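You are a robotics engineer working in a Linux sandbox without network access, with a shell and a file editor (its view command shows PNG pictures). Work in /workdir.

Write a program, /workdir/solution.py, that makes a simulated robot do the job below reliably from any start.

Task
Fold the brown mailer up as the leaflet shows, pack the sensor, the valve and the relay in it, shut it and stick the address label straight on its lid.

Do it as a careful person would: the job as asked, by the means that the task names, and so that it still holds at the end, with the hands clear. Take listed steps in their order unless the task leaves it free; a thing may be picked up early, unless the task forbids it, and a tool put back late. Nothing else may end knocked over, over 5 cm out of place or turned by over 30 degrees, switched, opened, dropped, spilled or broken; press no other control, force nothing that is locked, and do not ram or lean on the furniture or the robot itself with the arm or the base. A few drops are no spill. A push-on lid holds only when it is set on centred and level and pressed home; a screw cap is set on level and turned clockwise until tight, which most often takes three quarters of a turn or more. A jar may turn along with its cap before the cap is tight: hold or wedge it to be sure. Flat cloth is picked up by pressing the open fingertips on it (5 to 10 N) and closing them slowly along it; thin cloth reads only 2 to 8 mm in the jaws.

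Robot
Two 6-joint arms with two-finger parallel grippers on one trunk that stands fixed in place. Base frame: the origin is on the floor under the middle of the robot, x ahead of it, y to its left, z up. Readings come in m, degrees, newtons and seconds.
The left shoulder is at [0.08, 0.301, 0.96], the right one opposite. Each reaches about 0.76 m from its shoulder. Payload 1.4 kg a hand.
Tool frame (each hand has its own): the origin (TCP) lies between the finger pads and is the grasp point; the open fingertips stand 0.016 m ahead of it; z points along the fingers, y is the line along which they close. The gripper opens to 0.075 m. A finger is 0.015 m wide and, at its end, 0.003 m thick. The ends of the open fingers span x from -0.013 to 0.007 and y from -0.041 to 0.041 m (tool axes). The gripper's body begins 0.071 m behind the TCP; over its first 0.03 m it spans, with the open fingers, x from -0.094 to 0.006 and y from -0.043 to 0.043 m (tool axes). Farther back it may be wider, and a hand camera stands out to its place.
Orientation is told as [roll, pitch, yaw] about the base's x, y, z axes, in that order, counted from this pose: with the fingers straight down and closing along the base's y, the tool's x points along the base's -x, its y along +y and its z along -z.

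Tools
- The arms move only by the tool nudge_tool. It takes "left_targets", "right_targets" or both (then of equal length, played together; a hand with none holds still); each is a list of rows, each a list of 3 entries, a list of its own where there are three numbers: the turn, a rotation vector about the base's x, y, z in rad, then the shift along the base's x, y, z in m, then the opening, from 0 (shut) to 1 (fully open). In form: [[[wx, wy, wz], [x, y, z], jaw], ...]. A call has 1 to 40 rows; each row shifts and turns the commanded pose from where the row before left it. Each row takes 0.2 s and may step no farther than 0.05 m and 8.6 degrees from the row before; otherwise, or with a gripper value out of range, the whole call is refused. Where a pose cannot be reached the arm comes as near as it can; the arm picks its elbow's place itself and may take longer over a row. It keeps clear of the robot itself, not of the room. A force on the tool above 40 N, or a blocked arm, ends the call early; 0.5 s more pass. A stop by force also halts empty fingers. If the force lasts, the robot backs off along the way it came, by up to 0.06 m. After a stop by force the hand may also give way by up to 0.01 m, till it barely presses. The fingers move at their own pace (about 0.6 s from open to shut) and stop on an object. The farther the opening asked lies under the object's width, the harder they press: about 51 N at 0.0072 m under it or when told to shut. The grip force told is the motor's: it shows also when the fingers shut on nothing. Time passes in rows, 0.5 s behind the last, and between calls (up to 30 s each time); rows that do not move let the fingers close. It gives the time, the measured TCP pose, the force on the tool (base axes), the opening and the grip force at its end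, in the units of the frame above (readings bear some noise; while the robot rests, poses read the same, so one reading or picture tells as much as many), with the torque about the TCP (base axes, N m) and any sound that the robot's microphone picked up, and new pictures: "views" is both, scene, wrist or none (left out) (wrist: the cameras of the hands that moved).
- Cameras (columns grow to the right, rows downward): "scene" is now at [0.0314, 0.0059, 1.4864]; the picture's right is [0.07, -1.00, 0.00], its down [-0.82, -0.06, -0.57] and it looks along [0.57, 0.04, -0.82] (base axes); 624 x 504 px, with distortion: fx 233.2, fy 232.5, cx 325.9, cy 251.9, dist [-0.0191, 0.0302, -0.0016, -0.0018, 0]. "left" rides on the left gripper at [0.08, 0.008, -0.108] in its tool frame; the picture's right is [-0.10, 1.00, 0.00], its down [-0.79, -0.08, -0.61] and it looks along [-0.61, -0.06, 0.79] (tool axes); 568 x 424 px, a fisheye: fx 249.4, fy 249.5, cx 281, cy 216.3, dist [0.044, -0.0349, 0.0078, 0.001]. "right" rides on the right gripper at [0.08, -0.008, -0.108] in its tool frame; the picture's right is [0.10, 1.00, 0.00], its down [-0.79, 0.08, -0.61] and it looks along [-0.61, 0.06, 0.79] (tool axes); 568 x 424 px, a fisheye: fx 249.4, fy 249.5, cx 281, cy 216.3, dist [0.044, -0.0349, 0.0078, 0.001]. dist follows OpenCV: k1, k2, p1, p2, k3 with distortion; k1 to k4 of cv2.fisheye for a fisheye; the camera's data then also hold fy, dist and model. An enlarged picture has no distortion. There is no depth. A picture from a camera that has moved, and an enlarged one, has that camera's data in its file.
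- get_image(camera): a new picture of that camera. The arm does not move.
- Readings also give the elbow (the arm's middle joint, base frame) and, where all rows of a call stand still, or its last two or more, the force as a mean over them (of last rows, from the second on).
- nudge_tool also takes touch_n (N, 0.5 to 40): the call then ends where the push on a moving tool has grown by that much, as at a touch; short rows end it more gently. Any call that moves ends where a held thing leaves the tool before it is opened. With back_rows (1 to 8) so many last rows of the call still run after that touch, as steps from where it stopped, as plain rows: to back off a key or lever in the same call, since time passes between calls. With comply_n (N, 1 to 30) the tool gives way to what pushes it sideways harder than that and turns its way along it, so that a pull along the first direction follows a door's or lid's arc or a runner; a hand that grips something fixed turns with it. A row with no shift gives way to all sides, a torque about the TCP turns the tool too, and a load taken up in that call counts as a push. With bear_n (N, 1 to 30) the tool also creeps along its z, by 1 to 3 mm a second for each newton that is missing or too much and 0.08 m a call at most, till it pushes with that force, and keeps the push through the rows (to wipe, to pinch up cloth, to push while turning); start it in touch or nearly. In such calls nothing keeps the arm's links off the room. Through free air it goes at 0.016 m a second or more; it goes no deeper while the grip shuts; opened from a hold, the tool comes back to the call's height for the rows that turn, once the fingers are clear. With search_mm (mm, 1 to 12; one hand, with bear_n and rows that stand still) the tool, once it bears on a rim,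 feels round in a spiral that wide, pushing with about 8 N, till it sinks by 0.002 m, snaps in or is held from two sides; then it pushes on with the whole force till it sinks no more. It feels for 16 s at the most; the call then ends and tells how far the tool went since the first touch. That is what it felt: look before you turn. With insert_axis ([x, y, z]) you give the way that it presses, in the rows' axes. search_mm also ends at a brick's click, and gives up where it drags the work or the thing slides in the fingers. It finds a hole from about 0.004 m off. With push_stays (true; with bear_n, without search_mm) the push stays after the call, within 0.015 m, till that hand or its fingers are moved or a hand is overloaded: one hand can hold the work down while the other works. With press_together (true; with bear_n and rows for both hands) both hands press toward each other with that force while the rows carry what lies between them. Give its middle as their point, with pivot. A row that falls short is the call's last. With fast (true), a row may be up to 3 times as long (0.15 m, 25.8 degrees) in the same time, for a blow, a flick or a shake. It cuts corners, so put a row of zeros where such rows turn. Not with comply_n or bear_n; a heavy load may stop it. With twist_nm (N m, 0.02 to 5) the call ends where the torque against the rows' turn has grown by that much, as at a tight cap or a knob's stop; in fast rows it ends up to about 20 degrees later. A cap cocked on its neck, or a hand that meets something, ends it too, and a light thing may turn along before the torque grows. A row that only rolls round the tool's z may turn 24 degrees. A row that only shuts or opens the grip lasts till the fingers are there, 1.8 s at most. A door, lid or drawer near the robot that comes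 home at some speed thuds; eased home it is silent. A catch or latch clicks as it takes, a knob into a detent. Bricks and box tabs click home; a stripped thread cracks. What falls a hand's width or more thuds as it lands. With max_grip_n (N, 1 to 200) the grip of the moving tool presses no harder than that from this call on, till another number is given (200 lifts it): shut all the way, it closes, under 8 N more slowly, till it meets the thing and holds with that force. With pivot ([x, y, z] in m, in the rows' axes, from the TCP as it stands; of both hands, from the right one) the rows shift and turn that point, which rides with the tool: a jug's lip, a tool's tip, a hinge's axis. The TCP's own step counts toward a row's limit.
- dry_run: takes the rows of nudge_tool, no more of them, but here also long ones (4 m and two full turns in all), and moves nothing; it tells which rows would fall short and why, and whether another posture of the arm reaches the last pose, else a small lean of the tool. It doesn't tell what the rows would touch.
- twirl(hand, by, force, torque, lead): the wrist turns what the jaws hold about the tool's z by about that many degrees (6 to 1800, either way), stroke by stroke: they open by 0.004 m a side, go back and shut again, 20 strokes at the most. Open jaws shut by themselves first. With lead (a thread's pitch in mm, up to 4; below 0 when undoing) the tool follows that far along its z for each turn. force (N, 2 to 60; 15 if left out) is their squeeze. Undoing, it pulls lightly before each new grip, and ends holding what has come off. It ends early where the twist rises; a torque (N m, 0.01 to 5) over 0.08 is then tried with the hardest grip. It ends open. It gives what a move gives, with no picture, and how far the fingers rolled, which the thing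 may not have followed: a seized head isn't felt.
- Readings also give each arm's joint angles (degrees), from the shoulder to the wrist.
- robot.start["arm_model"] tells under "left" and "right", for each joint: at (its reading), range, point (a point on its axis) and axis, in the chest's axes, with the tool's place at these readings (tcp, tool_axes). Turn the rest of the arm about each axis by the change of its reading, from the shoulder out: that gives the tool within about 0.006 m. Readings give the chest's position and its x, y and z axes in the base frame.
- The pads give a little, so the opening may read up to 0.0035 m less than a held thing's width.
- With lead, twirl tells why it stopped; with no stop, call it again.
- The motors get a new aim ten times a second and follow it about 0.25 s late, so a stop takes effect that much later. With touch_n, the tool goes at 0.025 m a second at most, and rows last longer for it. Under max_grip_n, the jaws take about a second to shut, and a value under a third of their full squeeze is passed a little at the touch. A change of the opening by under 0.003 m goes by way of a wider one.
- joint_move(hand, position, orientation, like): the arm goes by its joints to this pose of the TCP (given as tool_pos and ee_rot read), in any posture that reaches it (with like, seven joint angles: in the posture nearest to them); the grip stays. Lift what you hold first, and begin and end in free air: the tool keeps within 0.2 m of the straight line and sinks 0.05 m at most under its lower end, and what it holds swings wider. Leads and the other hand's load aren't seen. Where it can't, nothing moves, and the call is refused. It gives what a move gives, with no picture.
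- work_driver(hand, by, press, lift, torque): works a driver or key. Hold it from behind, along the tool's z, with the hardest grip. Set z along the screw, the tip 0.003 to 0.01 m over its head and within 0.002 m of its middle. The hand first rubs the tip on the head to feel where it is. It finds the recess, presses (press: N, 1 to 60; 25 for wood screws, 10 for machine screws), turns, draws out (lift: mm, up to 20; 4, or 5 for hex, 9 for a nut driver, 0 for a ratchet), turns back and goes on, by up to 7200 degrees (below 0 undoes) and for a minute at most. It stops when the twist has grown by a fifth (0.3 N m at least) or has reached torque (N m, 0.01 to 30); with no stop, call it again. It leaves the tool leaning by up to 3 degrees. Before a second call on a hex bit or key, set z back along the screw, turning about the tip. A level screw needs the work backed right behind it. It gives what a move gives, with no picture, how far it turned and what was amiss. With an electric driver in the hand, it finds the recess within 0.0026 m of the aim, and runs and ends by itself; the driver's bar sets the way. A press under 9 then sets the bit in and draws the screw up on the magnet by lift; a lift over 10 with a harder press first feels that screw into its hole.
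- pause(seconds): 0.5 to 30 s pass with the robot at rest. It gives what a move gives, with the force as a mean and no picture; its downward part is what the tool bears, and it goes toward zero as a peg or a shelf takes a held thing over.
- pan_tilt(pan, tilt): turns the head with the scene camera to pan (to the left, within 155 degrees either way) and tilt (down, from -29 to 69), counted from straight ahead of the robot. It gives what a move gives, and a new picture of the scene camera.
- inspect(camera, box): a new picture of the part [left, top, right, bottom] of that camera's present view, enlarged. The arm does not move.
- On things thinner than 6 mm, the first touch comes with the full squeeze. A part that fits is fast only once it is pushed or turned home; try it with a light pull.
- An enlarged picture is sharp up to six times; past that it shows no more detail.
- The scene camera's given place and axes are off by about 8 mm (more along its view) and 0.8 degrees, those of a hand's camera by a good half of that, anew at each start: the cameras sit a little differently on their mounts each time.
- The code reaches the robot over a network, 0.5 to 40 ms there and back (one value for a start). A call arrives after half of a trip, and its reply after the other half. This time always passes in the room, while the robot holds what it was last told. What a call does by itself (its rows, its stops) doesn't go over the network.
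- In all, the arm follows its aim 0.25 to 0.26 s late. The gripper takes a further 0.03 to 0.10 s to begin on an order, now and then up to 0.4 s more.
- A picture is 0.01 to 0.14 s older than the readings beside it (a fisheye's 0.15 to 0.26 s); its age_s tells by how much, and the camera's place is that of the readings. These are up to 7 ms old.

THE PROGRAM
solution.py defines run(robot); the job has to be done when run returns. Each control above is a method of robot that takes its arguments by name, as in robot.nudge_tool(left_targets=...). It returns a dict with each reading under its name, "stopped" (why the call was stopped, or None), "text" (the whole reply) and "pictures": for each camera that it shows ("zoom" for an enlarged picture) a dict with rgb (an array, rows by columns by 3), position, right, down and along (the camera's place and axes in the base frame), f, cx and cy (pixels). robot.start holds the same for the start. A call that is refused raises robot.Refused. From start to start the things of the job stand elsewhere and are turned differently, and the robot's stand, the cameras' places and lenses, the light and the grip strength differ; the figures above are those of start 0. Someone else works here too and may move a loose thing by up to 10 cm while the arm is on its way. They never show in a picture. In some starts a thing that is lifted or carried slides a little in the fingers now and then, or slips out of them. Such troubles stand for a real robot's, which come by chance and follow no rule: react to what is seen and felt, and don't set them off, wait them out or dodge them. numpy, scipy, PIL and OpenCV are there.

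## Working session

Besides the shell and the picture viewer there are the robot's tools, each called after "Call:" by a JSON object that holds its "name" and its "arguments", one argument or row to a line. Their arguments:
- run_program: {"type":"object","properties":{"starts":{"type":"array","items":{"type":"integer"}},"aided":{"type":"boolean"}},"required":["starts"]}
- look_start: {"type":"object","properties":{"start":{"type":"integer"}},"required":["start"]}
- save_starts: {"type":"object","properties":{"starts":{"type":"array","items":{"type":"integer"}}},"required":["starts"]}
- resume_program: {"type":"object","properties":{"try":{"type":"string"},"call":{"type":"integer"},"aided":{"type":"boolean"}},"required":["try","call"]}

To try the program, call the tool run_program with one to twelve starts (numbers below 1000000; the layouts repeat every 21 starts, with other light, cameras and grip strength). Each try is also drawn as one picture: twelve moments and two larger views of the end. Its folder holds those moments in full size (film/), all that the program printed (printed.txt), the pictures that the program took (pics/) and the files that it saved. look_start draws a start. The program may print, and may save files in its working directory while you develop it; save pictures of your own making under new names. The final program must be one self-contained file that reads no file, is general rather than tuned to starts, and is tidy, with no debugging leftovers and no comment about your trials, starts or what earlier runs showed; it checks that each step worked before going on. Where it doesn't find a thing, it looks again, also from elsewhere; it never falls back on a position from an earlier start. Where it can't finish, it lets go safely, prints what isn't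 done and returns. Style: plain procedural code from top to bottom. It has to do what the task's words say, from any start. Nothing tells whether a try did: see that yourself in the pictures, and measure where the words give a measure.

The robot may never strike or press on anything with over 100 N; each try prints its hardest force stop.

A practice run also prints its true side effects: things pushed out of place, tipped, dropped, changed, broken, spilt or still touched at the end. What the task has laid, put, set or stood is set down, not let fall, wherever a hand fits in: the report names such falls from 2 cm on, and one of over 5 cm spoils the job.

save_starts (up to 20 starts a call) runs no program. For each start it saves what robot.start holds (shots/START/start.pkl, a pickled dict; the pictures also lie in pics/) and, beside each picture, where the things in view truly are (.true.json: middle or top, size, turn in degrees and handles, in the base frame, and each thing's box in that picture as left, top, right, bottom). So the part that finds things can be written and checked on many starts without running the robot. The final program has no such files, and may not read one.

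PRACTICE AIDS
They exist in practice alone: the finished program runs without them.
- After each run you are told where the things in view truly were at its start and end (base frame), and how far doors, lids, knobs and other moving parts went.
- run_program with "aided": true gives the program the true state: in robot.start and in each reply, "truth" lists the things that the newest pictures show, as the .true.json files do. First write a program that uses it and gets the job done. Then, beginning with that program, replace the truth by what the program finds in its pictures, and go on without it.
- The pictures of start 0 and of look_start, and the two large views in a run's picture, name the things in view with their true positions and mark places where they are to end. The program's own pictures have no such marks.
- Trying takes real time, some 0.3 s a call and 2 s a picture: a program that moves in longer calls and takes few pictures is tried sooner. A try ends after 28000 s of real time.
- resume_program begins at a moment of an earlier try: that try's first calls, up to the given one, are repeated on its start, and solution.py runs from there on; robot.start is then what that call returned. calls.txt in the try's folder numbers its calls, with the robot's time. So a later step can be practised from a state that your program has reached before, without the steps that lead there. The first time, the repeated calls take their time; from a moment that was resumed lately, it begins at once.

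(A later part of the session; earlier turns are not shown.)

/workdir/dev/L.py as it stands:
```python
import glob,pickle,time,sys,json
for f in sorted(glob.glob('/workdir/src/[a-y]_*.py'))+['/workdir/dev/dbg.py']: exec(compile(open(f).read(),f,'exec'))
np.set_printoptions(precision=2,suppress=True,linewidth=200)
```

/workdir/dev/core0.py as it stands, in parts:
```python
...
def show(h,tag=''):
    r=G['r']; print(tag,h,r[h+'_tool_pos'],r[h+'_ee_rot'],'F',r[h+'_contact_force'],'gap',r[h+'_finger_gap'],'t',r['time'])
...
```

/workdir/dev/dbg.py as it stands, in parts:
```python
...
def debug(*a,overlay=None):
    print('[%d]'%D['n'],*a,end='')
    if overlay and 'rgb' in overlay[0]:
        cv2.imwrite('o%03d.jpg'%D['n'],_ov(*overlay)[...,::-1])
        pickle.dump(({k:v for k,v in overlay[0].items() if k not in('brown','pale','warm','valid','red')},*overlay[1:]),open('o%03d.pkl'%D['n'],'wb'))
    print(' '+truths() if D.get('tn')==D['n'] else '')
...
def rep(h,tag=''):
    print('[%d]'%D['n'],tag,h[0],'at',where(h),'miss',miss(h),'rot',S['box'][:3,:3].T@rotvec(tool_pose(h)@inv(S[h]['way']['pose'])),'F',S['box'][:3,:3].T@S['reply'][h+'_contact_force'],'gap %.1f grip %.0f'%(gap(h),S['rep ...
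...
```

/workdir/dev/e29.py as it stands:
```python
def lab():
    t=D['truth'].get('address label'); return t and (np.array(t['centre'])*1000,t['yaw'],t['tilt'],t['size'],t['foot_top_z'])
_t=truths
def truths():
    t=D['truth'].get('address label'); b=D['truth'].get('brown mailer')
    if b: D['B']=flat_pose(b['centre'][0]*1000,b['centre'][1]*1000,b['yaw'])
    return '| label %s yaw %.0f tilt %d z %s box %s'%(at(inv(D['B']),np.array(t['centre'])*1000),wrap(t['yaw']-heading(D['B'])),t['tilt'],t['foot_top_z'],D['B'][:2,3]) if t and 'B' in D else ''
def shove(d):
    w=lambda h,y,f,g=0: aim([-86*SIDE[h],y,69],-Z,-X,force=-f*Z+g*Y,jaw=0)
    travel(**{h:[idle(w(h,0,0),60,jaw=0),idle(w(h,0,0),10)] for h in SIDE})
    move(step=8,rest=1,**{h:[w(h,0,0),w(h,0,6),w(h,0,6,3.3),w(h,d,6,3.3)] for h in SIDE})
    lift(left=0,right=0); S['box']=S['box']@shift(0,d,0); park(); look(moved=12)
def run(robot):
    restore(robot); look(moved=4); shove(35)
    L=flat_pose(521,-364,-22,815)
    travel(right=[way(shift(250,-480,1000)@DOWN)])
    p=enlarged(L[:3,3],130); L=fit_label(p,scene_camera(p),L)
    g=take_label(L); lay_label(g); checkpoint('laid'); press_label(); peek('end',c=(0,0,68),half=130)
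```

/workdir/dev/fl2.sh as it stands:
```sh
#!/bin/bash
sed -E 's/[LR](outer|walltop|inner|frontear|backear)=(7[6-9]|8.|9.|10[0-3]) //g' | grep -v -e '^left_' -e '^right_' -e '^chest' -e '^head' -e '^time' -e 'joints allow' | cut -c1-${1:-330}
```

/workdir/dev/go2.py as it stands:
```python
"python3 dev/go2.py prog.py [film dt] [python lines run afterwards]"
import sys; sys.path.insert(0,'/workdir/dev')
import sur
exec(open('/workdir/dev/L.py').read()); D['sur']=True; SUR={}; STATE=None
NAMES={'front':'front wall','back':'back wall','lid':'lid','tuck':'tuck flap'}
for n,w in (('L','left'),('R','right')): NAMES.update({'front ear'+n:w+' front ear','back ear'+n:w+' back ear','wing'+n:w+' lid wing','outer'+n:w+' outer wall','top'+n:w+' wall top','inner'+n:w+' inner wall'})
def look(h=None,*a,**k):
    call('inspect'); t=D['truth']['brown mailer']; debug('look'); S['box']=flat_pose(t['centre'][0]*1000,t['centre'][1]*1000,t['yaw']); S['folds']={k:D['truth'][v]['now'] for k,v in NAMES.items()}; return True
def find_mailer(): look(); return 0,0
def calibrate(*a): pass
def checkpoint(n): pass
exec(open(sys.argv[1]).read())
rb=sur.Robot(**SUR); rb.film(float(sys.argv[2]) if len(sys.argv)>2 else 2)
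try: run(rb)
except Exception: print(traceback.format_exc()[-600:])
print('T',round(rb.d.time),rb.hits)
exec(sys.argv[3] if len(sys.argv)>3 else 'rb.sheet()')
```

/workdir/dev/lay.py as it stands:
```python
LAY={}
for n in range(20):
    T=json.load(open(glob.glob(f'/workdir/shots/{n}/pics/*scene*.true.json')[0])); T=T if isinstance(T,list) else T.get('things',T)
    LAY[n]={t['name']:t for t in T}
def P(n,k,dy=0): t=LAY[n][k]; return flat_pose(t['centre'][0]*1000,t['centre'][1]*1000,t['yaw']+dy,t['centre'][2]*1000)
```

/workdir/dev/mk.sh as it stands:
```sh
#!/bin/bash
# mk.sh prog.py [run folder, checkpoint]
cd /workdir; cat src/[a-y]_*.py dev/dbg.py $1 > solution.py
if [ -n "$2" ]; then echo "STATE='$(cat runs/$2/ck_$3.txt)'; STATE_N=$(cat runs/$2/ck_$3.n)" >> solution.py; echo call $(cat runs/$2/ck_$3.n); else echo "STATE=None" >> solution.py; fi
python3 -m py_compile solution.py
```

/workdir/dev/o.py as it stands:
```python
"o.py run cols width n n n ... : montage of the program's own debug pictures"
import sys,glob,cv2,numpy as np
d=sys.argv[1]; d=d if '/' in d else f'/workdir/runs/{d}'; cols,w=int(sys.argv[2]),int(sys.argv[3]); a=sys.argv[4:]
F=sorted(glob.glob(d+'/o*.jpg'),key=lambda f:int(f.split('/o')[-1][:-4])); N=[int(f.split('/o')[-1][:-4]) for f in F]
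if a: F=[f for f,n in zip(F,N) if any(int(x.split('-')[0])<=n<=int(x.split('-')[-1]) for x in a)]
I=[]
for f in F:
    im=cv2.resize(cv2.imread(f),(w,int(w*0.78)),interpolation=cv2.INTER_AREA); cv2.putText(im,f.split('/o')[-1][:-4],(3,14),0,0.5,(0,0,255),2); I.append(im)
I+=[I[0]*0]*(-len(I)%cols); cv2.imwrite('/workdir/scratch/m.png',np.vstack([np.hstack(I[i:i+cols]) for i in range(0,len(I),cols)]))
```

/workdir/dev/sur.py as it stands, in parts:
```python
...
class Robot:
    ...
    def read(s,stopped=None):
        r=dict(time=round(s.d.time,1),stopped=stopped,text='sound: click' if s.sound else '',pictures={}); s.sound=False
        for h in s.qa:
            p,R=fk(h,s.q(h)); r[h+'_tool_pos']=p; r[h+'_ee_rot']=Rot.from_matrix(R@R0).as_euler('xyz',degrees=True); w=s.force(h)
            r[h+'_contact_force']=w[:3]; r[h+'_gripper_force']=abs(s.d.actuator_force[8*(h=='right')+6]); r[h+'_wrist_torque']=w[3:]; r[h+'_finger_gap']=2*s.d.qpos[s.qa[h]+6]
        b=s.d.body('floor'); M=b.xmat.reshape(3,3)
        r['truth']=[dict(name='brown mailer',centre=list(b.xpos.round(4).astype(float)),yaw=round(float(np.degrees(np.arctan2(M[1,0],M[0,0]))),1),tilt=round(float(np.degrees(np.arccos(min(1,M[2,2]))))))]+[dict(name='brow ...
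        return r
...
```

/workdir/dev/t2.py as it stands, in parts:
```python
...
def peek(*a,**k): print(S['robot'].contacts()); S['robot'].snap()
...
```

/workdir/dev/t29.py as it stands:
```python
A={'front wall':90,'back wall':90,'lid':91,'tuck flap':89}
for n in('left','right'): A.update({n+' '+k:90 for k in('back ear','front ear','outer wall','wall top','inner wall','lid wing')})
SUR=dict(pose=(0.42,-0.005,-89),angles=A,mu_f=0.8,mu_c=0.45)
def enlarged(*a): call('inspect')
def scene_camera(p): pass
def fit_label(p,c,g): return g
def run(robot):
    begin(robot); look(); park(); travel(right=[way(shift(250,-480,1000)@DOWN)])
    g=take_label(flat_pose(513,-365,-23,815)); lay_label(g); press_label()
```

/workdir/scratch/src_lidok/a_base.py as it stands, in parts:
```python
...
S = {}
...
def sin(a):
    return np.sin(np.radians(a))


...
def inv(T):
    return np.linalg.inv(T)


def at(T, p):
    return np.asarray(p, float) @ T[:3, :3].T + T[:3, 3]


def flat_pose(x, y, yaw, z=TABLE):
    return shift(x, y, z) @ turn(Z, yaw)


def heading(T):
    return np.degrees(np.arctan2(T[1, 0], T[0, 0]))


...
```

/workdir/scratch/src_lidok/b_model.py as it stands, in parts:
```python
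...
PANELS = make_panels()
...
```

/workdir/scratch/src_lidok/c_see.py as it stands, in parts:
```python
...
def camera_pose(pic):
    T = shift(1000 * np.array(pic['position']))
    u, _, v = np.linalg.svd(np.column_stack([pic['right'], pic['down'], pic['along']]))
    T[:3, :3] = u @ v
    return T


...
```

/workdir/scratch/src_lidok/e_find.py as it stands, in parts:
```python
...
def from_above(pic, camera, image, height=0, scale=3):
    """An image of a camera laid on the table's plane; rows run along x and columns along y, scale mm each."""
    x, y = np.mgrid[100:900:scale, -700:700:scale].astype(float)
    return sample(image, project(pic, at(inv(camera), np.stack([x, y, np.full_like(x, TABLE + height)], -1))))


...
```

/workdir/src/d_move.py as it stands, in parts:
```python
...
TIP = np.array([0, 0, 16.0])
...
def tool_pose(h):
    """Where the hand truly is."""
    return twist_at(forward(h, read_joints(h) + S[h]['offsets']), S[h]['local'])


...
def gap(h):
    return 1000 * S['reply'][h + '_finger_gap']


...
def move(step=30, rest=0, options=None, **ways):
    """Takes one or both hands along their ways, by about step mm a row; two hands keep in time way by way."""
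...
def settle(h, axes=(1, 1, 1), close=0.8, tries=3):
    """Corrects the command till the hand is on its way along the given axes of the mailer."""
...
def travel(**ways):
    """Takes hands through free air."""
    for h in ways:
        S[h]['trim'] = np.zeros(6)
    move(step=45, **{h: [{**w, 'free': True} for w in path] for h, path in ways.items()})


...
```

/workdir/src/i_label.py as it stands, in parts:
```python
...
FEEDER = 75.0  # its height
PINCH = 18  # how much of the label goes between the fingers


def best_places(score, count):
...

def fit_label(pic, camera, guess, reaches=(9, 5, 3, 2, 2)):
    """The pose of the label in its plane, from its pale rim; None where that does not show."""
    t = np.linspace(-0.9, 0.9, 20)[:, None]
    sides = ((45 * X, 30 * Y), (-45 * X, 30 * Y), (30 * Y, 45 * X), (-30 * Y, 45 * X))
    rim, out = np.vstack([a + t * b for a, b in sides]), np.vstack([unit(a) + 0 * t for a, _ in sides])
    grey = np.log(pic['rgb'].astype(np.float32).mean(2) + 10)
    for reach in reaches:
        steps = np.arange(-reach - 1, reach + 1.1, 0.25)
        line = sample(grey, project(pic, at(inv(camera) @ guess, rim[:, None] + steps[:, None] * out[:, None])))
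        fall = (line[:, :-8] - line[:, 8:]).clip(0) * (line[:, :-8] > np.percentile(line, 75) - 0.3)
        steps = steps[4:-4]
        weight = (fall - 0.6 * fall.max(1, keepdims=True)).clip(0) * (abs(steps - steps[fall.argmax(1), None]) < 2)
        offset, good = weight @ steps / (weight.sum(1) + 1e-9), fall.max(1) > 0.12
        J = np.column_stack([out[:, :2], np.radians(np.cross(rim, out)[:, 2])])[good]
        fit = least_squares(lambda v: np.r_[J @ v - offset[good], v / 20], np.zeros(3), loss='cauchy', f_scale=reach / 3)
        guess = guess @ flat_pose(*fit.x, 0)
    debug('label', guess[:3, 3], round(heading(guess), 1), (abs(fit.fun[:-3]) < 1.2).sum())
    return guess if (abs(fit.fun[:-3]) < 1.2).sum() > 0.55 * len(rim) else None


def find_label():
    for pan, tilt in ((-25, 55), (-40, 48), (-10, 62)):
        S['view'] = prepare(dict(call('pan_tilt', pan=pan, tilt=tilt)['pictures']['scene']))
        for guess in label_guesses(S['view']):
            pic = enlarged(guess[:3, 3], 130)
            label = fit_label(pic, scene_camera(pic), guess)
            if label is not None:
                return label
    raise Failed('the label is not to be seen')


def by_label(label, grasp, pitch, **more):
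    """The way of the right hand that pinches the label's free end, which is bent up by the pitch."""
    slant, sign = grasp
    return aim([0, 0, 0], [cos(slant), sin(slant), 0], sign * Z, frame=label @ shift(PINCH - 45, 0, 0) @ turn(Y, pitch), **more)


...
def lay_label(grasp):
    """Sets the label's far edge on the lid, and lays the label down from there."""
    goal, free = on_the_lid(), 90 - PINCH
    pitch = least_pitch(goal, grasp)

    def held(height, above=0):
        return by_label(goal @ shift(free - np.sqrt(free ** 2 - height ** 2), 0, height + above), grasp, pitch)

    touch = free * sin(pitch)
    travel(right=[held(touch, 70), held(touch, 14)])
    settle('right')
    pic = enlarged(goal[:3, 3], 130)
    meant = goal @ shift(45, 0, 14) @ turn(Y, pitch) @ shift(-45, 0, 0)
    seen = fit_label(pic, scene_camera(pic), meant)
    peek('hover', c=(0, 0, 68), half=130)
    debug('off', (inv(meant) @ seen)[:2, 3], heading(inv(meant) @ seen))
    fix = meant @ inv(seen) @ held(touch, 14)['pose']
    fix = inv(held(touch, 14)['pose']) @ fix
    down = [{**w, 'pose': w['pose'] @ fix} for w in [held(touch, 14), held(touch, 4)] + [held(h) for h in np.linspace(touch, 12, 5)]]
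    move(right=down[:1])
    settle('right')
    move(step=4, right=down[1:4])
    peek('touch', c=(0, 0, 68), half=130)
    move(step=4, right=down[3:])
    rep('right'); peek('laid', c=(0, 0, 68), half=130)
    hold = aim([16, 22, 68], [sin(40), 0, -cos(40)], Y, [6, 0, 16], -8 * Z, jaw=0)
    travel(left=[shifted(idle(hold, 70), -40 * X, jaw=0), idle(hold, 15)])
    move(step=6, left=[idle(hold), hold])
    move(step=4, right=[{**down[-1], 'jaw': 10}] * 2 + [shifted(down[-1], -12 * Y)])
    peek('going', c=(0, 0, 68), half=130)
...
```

View /workdir/scratch/m.png

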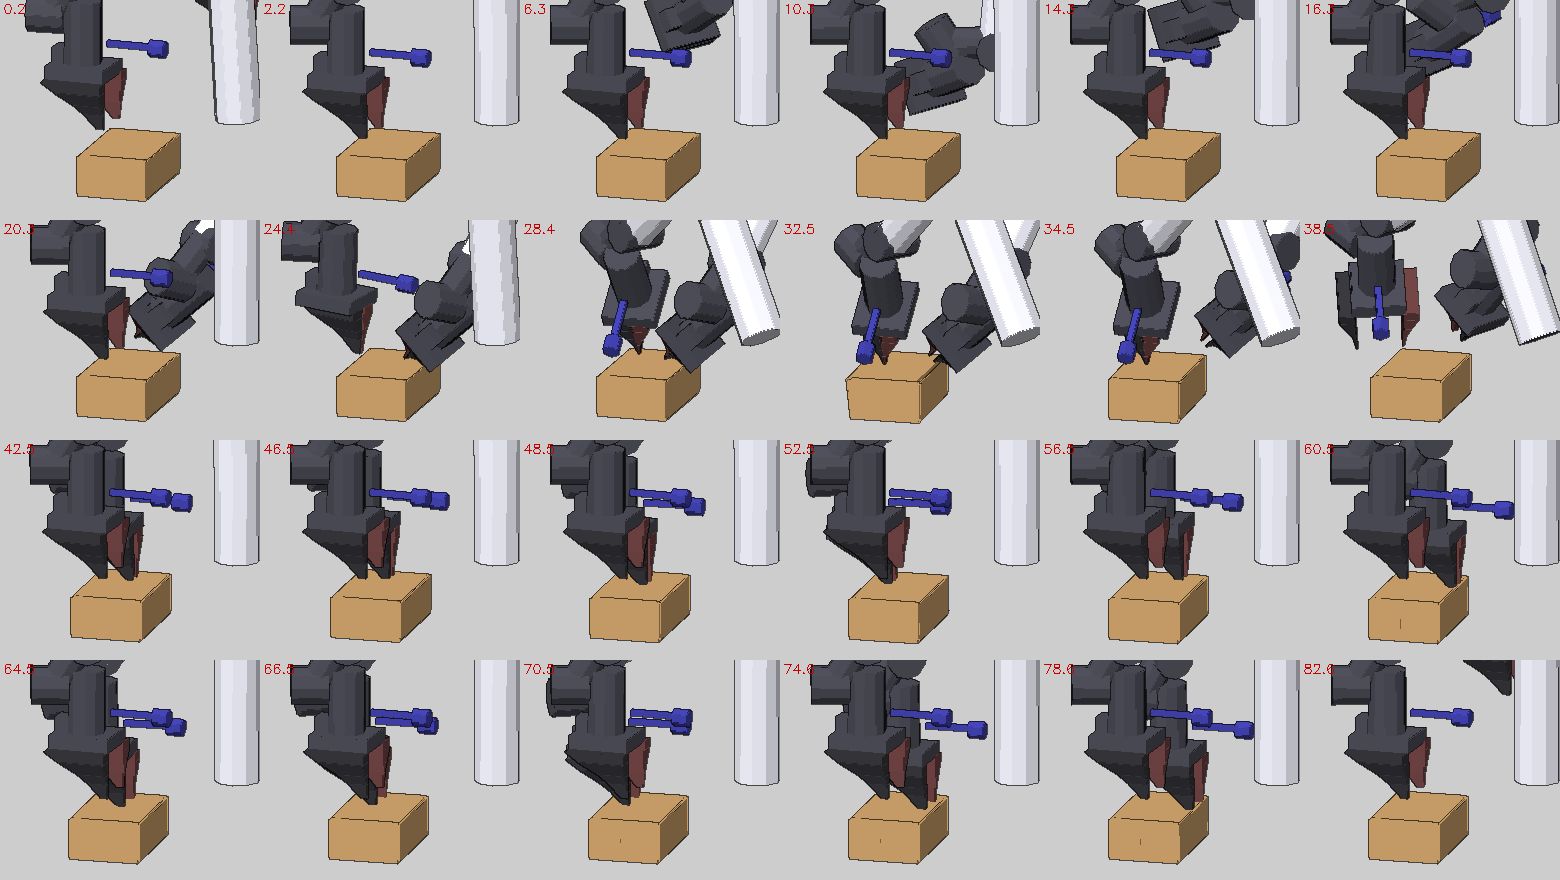

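```bash
cd /workdir; rm scratch/m.png; python3 dev/o.py 055_start1 2 600 326-336
```

```text
(no output)
```

View /workdir/scratch/m.png

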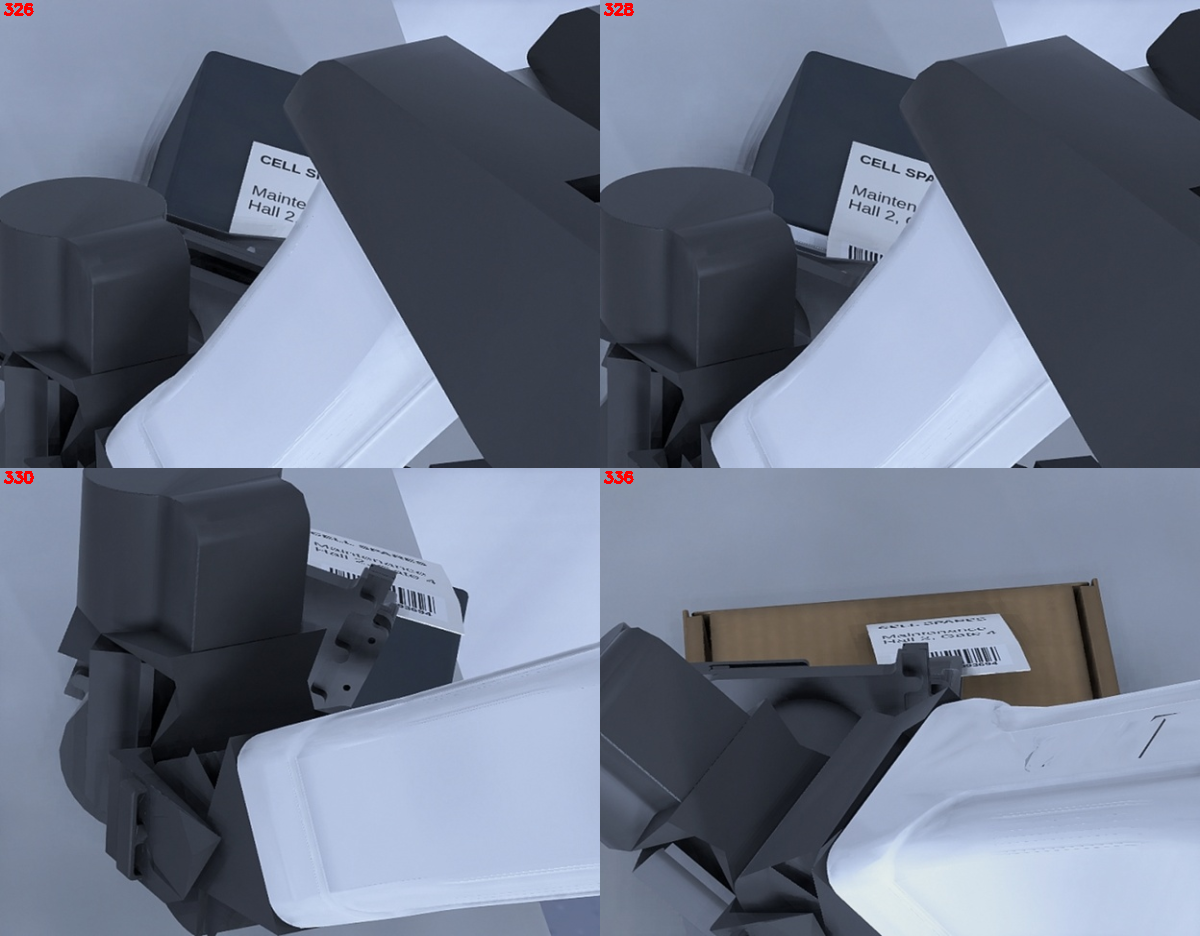

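```bash
cd /workdir; cat > scratch/lg.py <<'E'
exec(open('/workdir/dev/L.py').read())
def load(run):
    L=[]
    with open(f'/workdir/runs/{run}/log.pkl','rb') as f:
        while True:
            try: L.append(pickle.load(f))
            except EOFError: break
    return L
def state(run,ck):
    S.update(pickle.loads(zlib.decompress(base64.b64decode(open(f'/workdir/runs/{run}/ck_{ck}.txt').read()))))
E
python3 - <<'E'
exec(open('/workdir/scratch/lg.py').read())
state('052_start1','shut'); L=load('055_start1')
lab=flat_pose(513.3,-365.7,-23.6,815)
for i,(n,r) in enumerate(L):
    if 'right_tool_pos' in r: S['reply']=r
    t={t['name']:t for t in r.get('truth') or []}.get('address label')
    print(311+i,n,at(inv(lab)@tool_pose('right'),TIP),round(gap('right'),1),lab[:3,:3].T@S['reply']['right_contact_force'],t and (t['centre'],t['size'],t['yaw'],t['tilt'],t['foot_top_z']))
E
ls runs/055_start1/film runs/055_start1/pics
```

```text
311 inspect [-209.98 -128.49  132.56] 74.9 [-0.97  0.23 -1.4 ] ([0.513, -0.358, 0.815], [0.06, 0.09, 0.0], -112.0, 0, [0.814, 0.816])
312 nudge_tool [-223.89  198.09    0.95] 0.2 [-0.01  0.76 -0.1 ] ([0.513, -0.358, 0.815], [0.06, 0.09, 0.0], -112.0, 0, [0.814, 0.816])
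313 nudge_tool [-177.06  221.66   -9.22] 0.2 [-4.79 -4.27  3.9 ] ([0.513, -0.358, 0.815], [0.06, 0.09, 0.0], -112.0, 0, [0.814, 0.816])
314 nudge_tool [-182.78  220.44   65.91] 0.2 [ 0.19  1.06 -0.3 ] ([0.513, -0.358, 0.815], [0.06, 0.09, 0.0], -112.0, 0, [0.814, 0.816])
315 nudge_tool [-209.5  -129.02  129.2 ] 75.1 [1.32 0.47 1.8 ] ([0.513, -0.358, 0.815], [0.06, 0.09, 0.0], -112.0, 0, [0.814, 0.816])
316 inspect [-209.5  -129.02  129.2 ] 75.1 [1.32 0.47 1.8 ] ([0.513, -0.358, 0.815], [0.06, 0.09, 0.0], -112.0, 0, [0.814, 0.816])
317 nudge_tool [-192.77 -212.87  167.64] 75.1 [-2.52 -0.23 -0.8 ] ([0.513, -0.358, 0.815], [0.06, 0.09, 0.0], -112.0, 0, [0.814, 0.816])
318 inspect [-192.77 -212.87  167.64] 75.1 [-2.52 -0.23 -0.8 ] ([0.513, -0.358, 0.815], [0.06, 0.09, 0.0], -112.0, 0, [0.814, 0.816])
319 nudge_tool [-63.43   2.07   8.79] 36.0 [-0.19  0.68  1.6 ] ([0.513, -0.358, 0.815], [0.06, 0.09, 0.0], -112.0, 0, [0.814, 0.816])
320 nudge_tool [-54.59   8.47  17.15] 36.0 [-0.65 -0.5   2.1 ] ([0.513, -0.358, 0.815], [0.06, 0.09, 0.0], -112.0, 0, [0.814, 0.816])
321 nudge_tool [-58.24   6.4   14.5 ] 36.0 [ 0.18  0.08 -0.1 ] ([0.513, -0.358, 0.815], [0.06, 0.09, 0.0], -112.0, 0, [0.814, 0.816])
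322 nudge_tool [-27.15   1.01   0.74] 36.0 [-1.47  0.12  1.7 ] ([0.513, -0.358, 0.815], [0.06, 0.09, 0.0], -112.0, 0, [0.814, 0.816])
323 nudge_tool [-26.52   1.64  -1.06] 36.0 [-0.96 -0.31  0.9 ] ([0.513, -0.358, 0.815], [0.06, 0.09, 0.0], -112.0, 0, [0.814, 0.816])
324 nudge_tool [-26.56   1.19  -0.69] 36.0 [ 0.32  1.01 -1.9 ] ([0.513, -0.358, 0.815], [0.06, 0.09, 0.0], -112.0, 0, [0.814, 0.816])
325 nudge_tool [-27.59  -0.59   2.48] 36.0 [ 2.    0.66 -2.2 ] ([0.513, -0.358, 0.815], [0.06, 0.09, 0.0], -112.0, 0, [0.814, 0.816])
326 inspect [-27.59  -0.59   2.48] 36.0 [ 2.    0.66 -2.2 ] ([0.513, -0.358, 0.815], [0.06, 0.09, 0.0], -112.0, 0, [0.814, 0.816])
327 nudge_tool [-26.95  -1.4    9.78] 0.2 [1.28 2.31 0.3 ] ([0.514, -0.358, 0.822], [0.06, 0.09, 0.0], -112.0, 0, [0.815, 0.828])
328 inspect [-26.95  -1.4    9.78] 0.2 [1.28 2.31 0.3 ] ([0.514, -0.358, 0.822], [0.06, 0.09, 0.0], -112.0, 0, [0.815, 0.828])
329 nudge_tool [-12.13  -0.3   94.01] 0.2 [-0.27 -0.12 -2.7 ] ([0.523, -0.361, 0.891], [0.06, 0.09, 0.0], -112.0, 31, [0.869, 0.913])
330 inspect [-12.13  -0.3   94.01] 0.2 [-0.27 -0.12 -2.7 ] ([0.523, -0.361, 0.891], [0.06, 0.09, 0.0], -112.0, 31, [0.869, 0.913])
331 nudge_tool [-219.43  251.51   41.26] 0.2 [ 0.02  0.45 -0.4 ] ([0.43, -0.039, 0.836], [0.06, 0.09, 0.0], -84.0, 37, [0.807, 0.864])
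332 nudge_tool [-214.14  259.26   52.04] 0.2 [-0.41  2.44 -1.5 ] ([0.434, -0.032, 0.842], [0.06, 0.09, 0.0], -84.0, 43, [0.812, 0.872])
333 nudge_tool [-216.2   259.51   51.89] 0.2 [ 1.4  -2.45  0.5 ] ([0.433, -0.033, 0.843], [0.06, 0.09, 0.0], -84.0, 43, [0.813, 0.873])
334 nudge_tool [-214.2   258.54   51.01] 0.2 [-0.49 -2.62  0.7 ] ([0.433, -0.033, 0.842], [0.06, 0.09, 0.0], -84.0, 43, [0.811, 0.872])
335 inspect [-214.2   258.54   51.01] 0.2 [-0.49 -2.62  0.7 ] ([0.433, -0.033, 0.842], [0.06, 0.09, 0.0], -84.0, 43, [0.811, 0.872])
336 inspect [-214.2   258.54   51.01] 0.2 [-0.49 -2.62  0.7 ] ([0.433, -0.033, 0.841], [0.06, 0.09, 0.0], -84.0, 44, [0.811, 0.872])
runs/055_start1/film:
00_568s.png
01_568s.png
02_568s.png
03_598s.png
04_598s.png
05_598s.png
06_598s.png
07_598s.png
08_598s.png
09_604s.png
10_604s.png
11_604s.png

runs/055_start1/pics:
370_zoom.json
370_zoom.png
371_zoom.json
371_zoom.png
376_zoom.json
376_zoom.png
378_zoom.json
378_zoom.png
386_zoom.json
386_zoom.png
388_zoom.json
388_zoom.png
391_zoom.json
391_zoom.png
396_zoom.json
396_zoom.png
397_zoom.json
397_zoom.png
```

View /workdir/runs/055_start1/film.png

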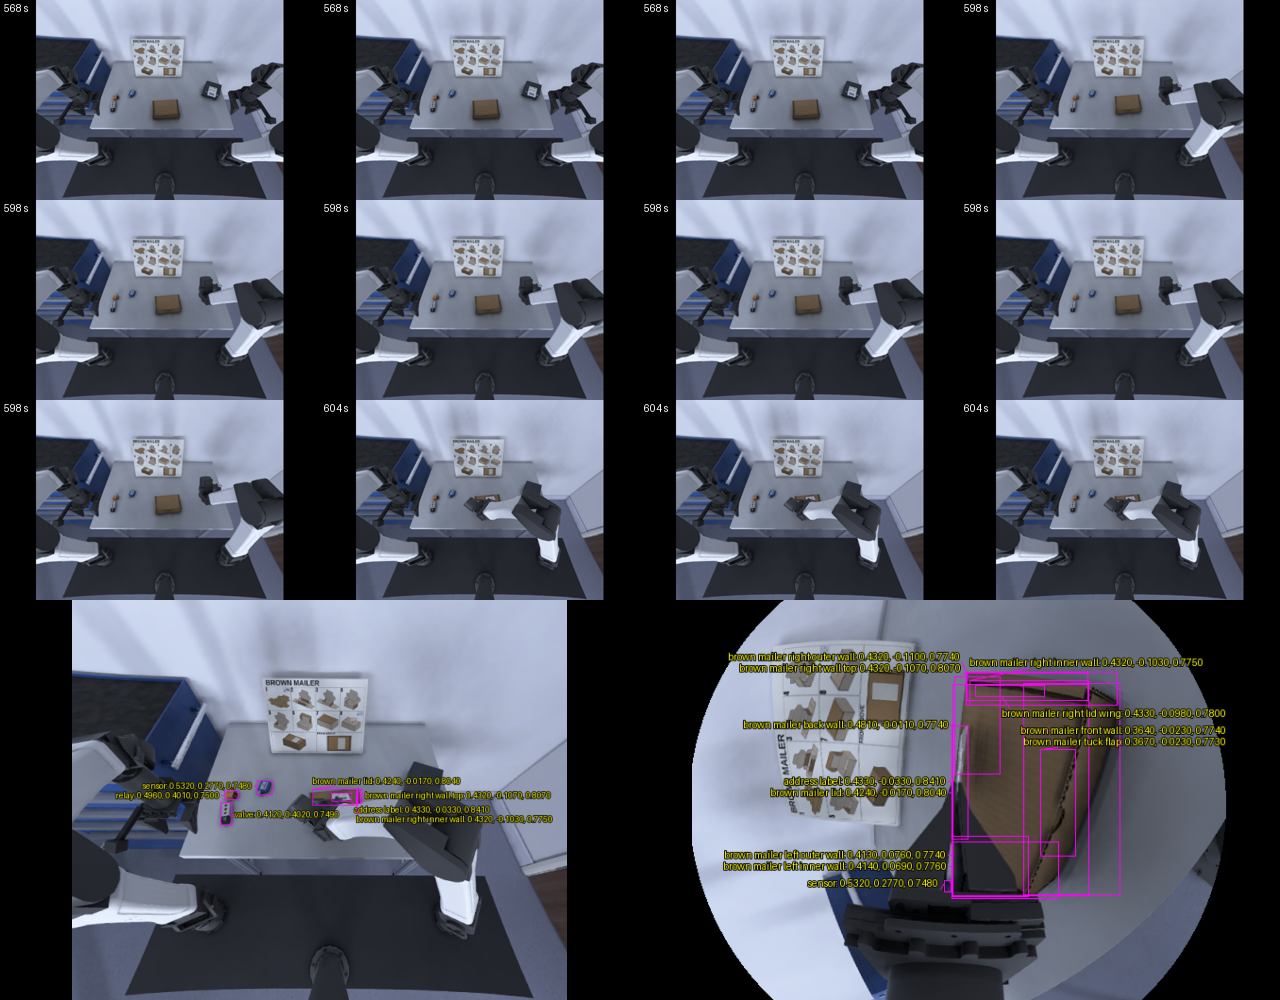

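```bash
cd /workdir; python3 - <<'E'
s=open('src/i_label.py').read()
s=s.replace('''def fit_label(pic, camera, guess, reaches=(9, 5, 3, 2, 2)):
    """The pose of the label in its plane, from its pale rim; None where that does not show."""''','''def fit_label(pic, camera, guess, droop=0):
    """The pose of the label in its plane, from its pale rim; None where that does not show."""''')
s=s.replace('''    grey = np.log(pic['rgb'].astype(np.float32).mean(2) + 10)
    for reach in reaches:''','''    rim[:, 2] = -droop * ((rim[:, 0] + 45 - PINCH).clip(0) / (90 - PINCH)) ** 1.5
    grey = np.log(pic['rgb'].astype(np.float32).mean(2) + 10)
    for reach in (9, 5, 3, 2, 2):''')
s=s.replace("PINCH = 18  # how much of the label goes between the fingers\n","PINCH = 18  # how much of the label goes between the fingers\nDROOP = 11  # how far its other end then hangs down\n")
a=s.index("    touch = free * sin(pitch)"); b=s.index("    move(step=4, right=down[1:4])")
s=s[:a]+'''    touch = free * sin(pitch + np.degrees(DROOP / free))
    travel(right=[held(touch, 80), held(touch, 30)])
    settle('right', close=2)
    pic = enlarged(goal[:3, 3] + 60 * Z, 130)
    meant = tool_pose('right') @ inv(by_label(np.eye(4), grasp, 0)['pose'])
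    seen = fit_label(pic, scene_camera(pic), meant, DROOP)
    peek('hover', c=(0, 0, 68), half=130)
    fix = np.eye(4)
    if seen is not None:
        debug('off', (inv(meant) @ seen)[:2, 3], heading(inv(meant) @ seen))
    down = [{**w, 'pose': w['pose'] @ fix} for w in [held(touch, 14), held(touch, 4)] + [held(h) for h in np.linspace(touch, 12, 5)]]
    move(step=6, right=down[:1])
    rep('right')
'''+s[b:]
open('src/i_label.py','w').write(s)
E
python3 dev/go2.py dev/t29.py 2 pass | dev/fl2.sh 200 | tail -2; dev/mk.sh dev/e29.py 052_start1 shut
```

```text
T 18 {}
call 310
```

Call:
{"name": "resume_program", "arguments": {
  "try": "052_start1",
  "call": 310,
  "aided": true
}}

```text
start 1: the program ran to its end; ended at 668 s after 48 calls; force stops 0; side effects: none; picture: runs/056_start1/film.png
truly, at the start (base frame, m): brown mailer middle [0.411, 0.009, 0.741], turned -79.0 degrees; sensor middle [0.532, 0.277, 0.748], turned 169.0 degrees; brown mailer inside top [0.415, 0.01, 0.743], turned -79.0 degrees; valve middle [0.412, 0.402, 0.749], turned -170.0 degrees; relay middle [0.496, 0.401, 0.75], turned -95.0 degrees; address label middle [0.513, -0.358, 0.815], turned -112.0 degrees; brown mailer left inner wall middle [0.375, 0.203, 0.741], turned to 0.0 degrees (shut 90.0, open 0.0); brown mailer left wall top middle [0.381, 0.168, 0.741], turned to 0.0 degrees (shut 90.0, open 0.0); brown mailer left outer wall middle [0.388, 0.133, 0.741], turned to -0.0 degrees (shut 90.0, open 0.0); brown mailer left front ear middle [0.301, 0.107, 0.741], turned to -0.0 degrees (shut 90.0, open 0.0); brown mailer left back ear middle [0.478, 0.14, 0.741], turned to 0.0 degrees (shut 90.0, open 0.0); label feeder middle [0.548, -0.372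, 0.777], turned -112.0 degrees; brown mailer left lid wing middle [0.57, 0.147, 0.741], turned to 0.0 degrees (shut 90.0, open 0.0); brown mailer front wall middle [0.321, -0.008, 0.741], turned to 0.0 degrees (shut 90.0, open 0.0); brown mailer right inner wall middle [0.447, -0.185, 0.741], turned to 0.0 degrees (shut 90.0, open 0.0); brown mailer back wall middle [0.501, 0.026, 0.741], turned to -0.0 degrees (shut 90.0, open 0.0)
truly, at the end (base frame, m): brown mailer middle [0.401, -0.024, 0.741], turned -86.0 degrees; sensor middle [0.532, 0.277, 0.748], turned 169.0 degrees; valve middle [0.412, 0.402, 0.749], turned -170.0 degrees; relay middle [0.496, 0.401, 0.75], turned -95.0 degrees; address label middle [0.408, -0.041, 0.806], turned -85.0 degrees; label feeder middle [0.548, -0.372, 0.777], turned -112.0 degrees; brown mailer right wall top middle [0.408, -0.114, 0.807], turned to 81.8 degrees (shut 90.0, open 0.0); brown mailer right front ear middle [0.375, -0.116, 0.773], turned to 89.5 degrees (shut 90.0, open 0.0); brown mailer right outer wall middle [0.408, -0.117, 0.774], turned to 89.6 degrees (shut 90.0, open 0.0); brown mailer right inner wall middle [0.407, -0.11, 0.775], turned to 97.5 degrees (shut 90.0, open 0.0); brown mailer right lid wing middle [0.408, -0.105, 0.78], turned to 91.9 degrees (shut 90.0, open 0.0); brown mailer left wall top middle [0.394, 0.066, 0.807], turned to 80.5 degrees (shut 90.0, open 0.0); brown mailer left front ear middle [0.361, 0.063, 0.773], turned to 89.5 degrees (shut 90.0, open 0.0); brown mailer left outer wall middle [0.394, 0.069, 0.774], turned to 89.6 degrees (shut 90.0, open 0.0); brown mailer left inner wall middle [0.395, 0.062, 0.776], turned to 98.8 degrees (shut 90.0, open 0.0); brown mailer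 left lid wing middle [0.396, 0.057, 0.78], turned to 90.9 degrees (shut 90.0, open 0.0)
truly, parts that move: brown mailer left inner wall turns from 90 (shut) to 0 (open) degrees: 0 at the start, 0 to 98.8 on the way, 98.8 at the end; brown mailer left wall top turns from 90 (shut) to 0 (open) degrees: 0 at the start, 0 to 80.5 on the way, 80.5 at the end; brown mailer left outer wall turns from 90 (shut) to 0 (open) degrees: -0 at the start, -0 to 89.7 on the way, 89.6 at the end; brown mailer left front ear turns from 90 (shut) to 0 (open) degrees: -0 at the start, -0 to 89.5 on the way, 89.5 at the end; brown mailer left back ear turns from 90 (shut) to 0 (open) degrees: 0 at the start, 0 to 0 on the way, 0 at the end; brown mailer left lid wing turns from 90 (shut) to 0 (open) degrees: 0 at the start, 0 to 91 on the way, 90.9 at the end; brown mailer front wall turns from 90 (shut) to 0 (open) degrees: 0 at the start, 0 to 89.5 on the way, 89.1 at the end; brown mailer right inner wall turns from 90 (shut) to 0 (open) degrees: 0 at the start, 0 to 97.5 on the way, 97.5 at the end
[311] look None [-1.5 -1.7  0.7  0.  -0.  -0.   0.   0.   0. ] 0.87 
[316] look None [20.1  3.9  0.8 -0.   0.   0.  -0.  -0.   0. ] 0.82 
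[318] label [ 513.3 -365.7  815. ] -23.6 60 
[318] grasp (-10, -1) 24 36 
[326] open 
[327]  r at [333.8  34.8  84.7] miss [ 2.5 -4.   9.7] rot [ 1.2 -0.5 -1.1] F [-1.4 -1.   0.5] gap 0.5 grip 58
[328] shut 
[330] lifted 
[333] label [441.7 -39.1 875.1] 3.1 45 
[334] hover 
[334] off [-5.5  4.7] -0.41559735952624194 
[335]  r at [ 18.2  -4.  134.5] miss [0.2 2.1 1.8] rot [ 0.6  0.7 -0.4] F [-0.9 -0.9  1.7] gap 0.5 grip 58
[337] touch 
[338]  r at [ 18.6 -23.5  82.5] miss [0.6 2.5 2.5] rot [ 0.5  1.  -0.1] F [-0.7  0.5  0.9] gap 0.5 grip 58
[339] laid 
[343] going 
[346] gone 
CHECKPOINT laid call 346 t 620.1
[358] end | label [17.4  5.8 66. ] yaw 1 tilt 2 z [0.804, 0.808] box [401. -24.]
```

```bash
cd /workdir; python3 dev/o.py 056_start1 3 500 334-358; python3 - <<'E'
exec(open('/workdir/scratch/lg.py').read())
L=load('056_start1')
for i,(n,r) in enumerate(L):
    T={t['name']:t for t in r.get('truth') or []}; t=T.get('address label'); b=T.get('brown mailer lid')
    if i>22: print(311+i,n,round(r.get('time',0)),t and (t['centre'],t['yaw'],t['tilt'],t['foot_top_z']), b and (b['centre'],b['now']))
E
```

```text
334 inspect 0 ([0.439, -0.032, 0.863], -84.0, 43, [0.833, 0.893]) ([0.422, -0.02, 0.804], 91.8)
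335 nudge_tool 603 ([0.439, -0.032, 0.849], -84.0, 45, [0.818, 0.879]) ([0.422, -0.02, 0.804], 91.8)
336 nudge_tool 605 ([0.438, -0.035, 0.832], -84.0, 32, [0.808, 0.856]) ([0.422, -0.02, 0.804], 91.8)
337 inspect 0 ([0.438, -0.035, 0.832], -84.0, 32, [0.808, 0.856]) ([0.422, -0.02, 0.804], 91.8)
338 nudge_tool 608 ([0.431, -0.036, 0.817], -84.0, 1, [0.808, 0.827]) ([0.421, -0.02, 0.804], 91.8)
339 inspect 0 ([0.431, -0.036, 0.817], -84.0, 1, [0.808, 0.827]) ([0.421, -0.02, 0.804], 91.8)
340 nudge_tool 611 ([0.43, -0.036, 0.817], -85.0, 1, [0.808, 0.827]) ([0.421, -0.02, 0.804], 91.7)
341 nudge_tool 613 ([0.43, -0.036, 0.817], -85.0, 3, [0.806, 0.827]) ([0.421, -0.02, 0.804], 91.9)
342 nudge_tool 615 ([0.428, -0.036, 0.81], -85.0, 3, [0.806, 0.813]) ([0.421, -0.02, 0.804], 92.1)
343 inspect 0 ([0.428, -0.036, 0.81], -85.0, 3, [0.806, 0.813]) ([0.421, -0.02, 0.804], 92.1)
344 nudge_tool 618 ([0.428, -0.036, 0.808], -85.0, 3, [0.806, 0.809]) ([0.421, -0.02, 0.804], 92.2)
345 nudge_tool 620 ([0.428, -0.036, 0.806], -85.0, 2, [0.804, 0.808]) ([0.421, -0.02, 0.804], 92.2)
346 inspect 0 ([0.428, -0.036, 0.806], -85.0, 2, [0.804, 0.808]) ([0.421, -0.02, 0.804], 92.2)
347 nudge_tool 625 ([0.428, -0.036, 0.806], -85.0, 2, [0.804, 0.808]) ([0.421, -0.02, 0.804], 92.2)
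348 nudge_tool 626 ([0.428, -0.036, 0.806], -85.0, 2, [0.804, 0.808]) ([0.421, -0.02, 0.804], 92.2)
349 nudge_tool 627 ([0.428, -0.036, 0.806], -85.0, 2, [0.804, 0.808]) ([0.421, -0.02, 0.804], 92.2)
350 nudge_tool 627 ([0.428, -0.036, 0.806], -85.0, 2, [0.804, 0.808]) ([0.421, -0.02, 0.804], 92.2)
351 nudge_tool 636 ([0.427, -0.037, 0.807], -85.0, 2, [0.805, 0.808]) ([0.421, -0.02, 0.805], 91.6)
352 nudge_tool 645 ([0.423, -0.038, 0.806], -85.0, 2, [0.804, 0.808]) ([0.416, -0.021, 0.804], 91.5)
353 nudge_tool 654 ([0.422, -0.038, 0.806], -85.0, 2, [0.804, 0.808]) ([0.416, -0.022, 0.804], 91.4)
354 nudge_tool 662 ([0.408, -0.041, 0.806], -85.0, 2, [0.804, 0.808]) ([0.401, -0.024, 0.804], 91.2)
355 nudge_tool 663 ([0.408, -0.041, 0.806], -85.0, 2, [0.804, 0.808]) ([0.401, -0.024, 0.804], 91.1)
356 nudge_tool 664 ([0.408, -0.041, 0.806], -85.0, 2, [0.804, 0.808]) ([0.401, -0.024, 0.804], 91.1)
357 nudge_tool 668 ([0.408, -0.041, 0.806], -85.0, 2, [0.804, 0.808]) ([0.401, -0.024, 0.804], 91.1)
358 inspect 0 ([0.408, -0.041, 0.806], -85.0, 2, [0.804, 0.808]) None
```

View /workdir/scratch/m.png

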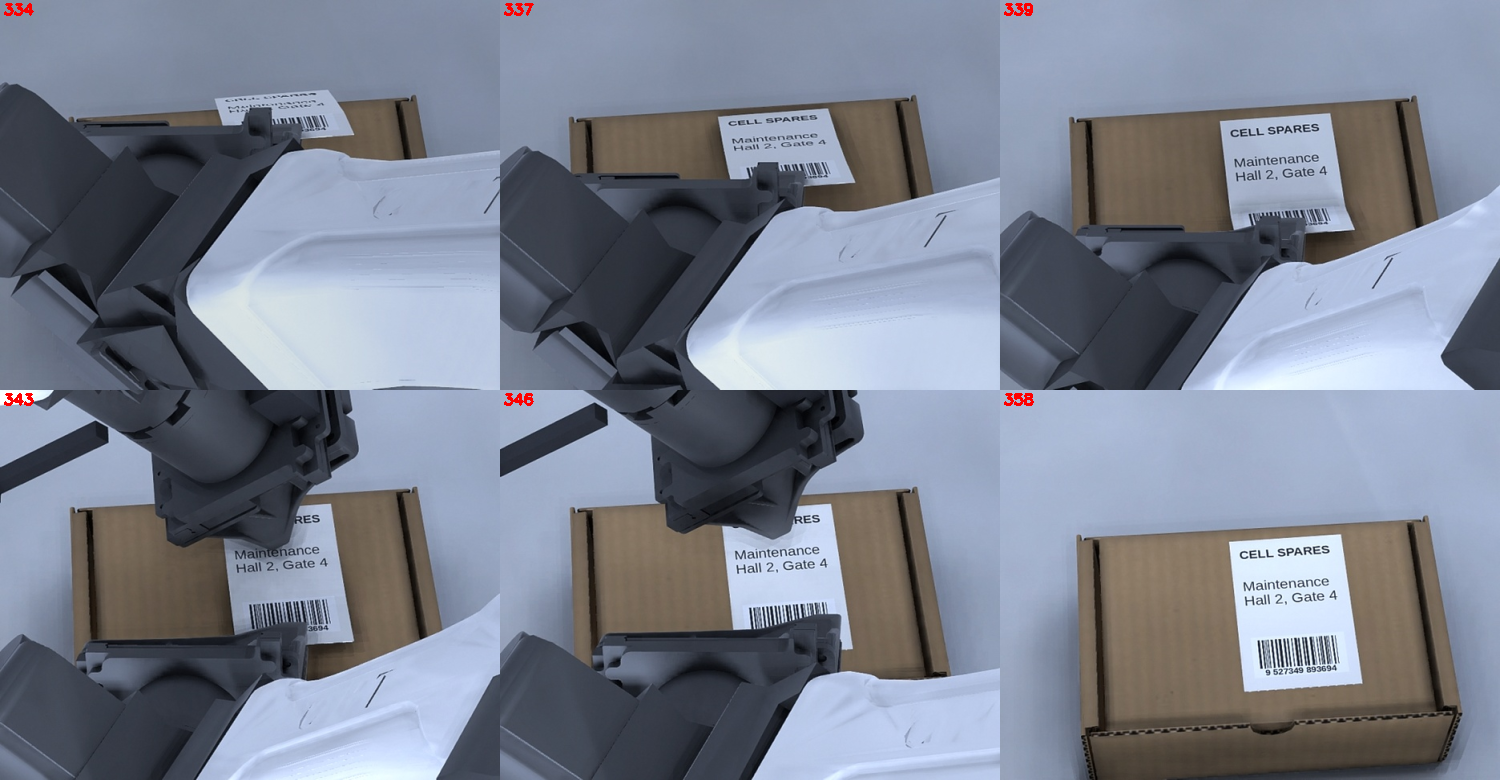

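```bash
cd /workdir; cp -r src scratch/src_labelok; cat > scratch/plan.py <<'E'
exec(open('/workdir/dev/L.py').read()); exec(open('/workdir/dev/lay.py').read())
print({k:(v.get('size'),) for k,v in LAY[1].items() if 'brown mailer ' not in k})
I=[]
for n in range(20):
    st=pickle.load(open(f'/workdir/shots/{n}/start.pkl','rb')); p=dict(st['pictures']['scene'])
    im=from_above(p,camera_pose(p),p['rgb'],0,3.5); im=np.clip(im*(215/np.percentile(im,93)),0,255).astype('u1').copy()
    for k,t in LAY[n].items():
        if 'brown mailer' in k: continue
        a,b=np.array(t['size'][:2])*500; c=at(P(n,k),[[a,b,0],[a,-b,0],[-a,-b,0],[-a,b,0]])
        cv2.polylines(im,[np.round((c[:,1::-1]-[-700,100])/3.5).astype('i4')],True,(255,0,0) if 'label' in k else (0,200,0),1)
    for name,(_,_,_,o) in PANELS.items():
        c=at(flat_pose(395,0,-90),[(*q,0) for q in o]); cv2.polylines(im,[np.round((c[:,1::-1]-[-700,100])/3.5).astype('i4')],True,(255,255,0),1)
    im=im[::-1,::-1][:,20:-20].copy(); cv2.putText(im,str(n),(3,16),0,0.6,(255,0,255),2); I.append(im)
cv2.imwrite('/workdir/scratch/m.png',np.vstack([np.hstack(I[i:i+4]) for i in range(0,20,4)])[...,::-1])
E
python3 scratch/plan.py
```

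```text
{'brown mailer': ([0.186, 0.118, 0.003],), 'sensor': ([0.064, 0.042, 0.017],), 'valve': ([0.084, 0.027, 0.018],), 'relay': ([0.042, 0.028, 0.021],), 'address label': ([0.06, 0.09, 0.0],), 'label feeder': ([0.12, 0.118, 0.075],)}
```

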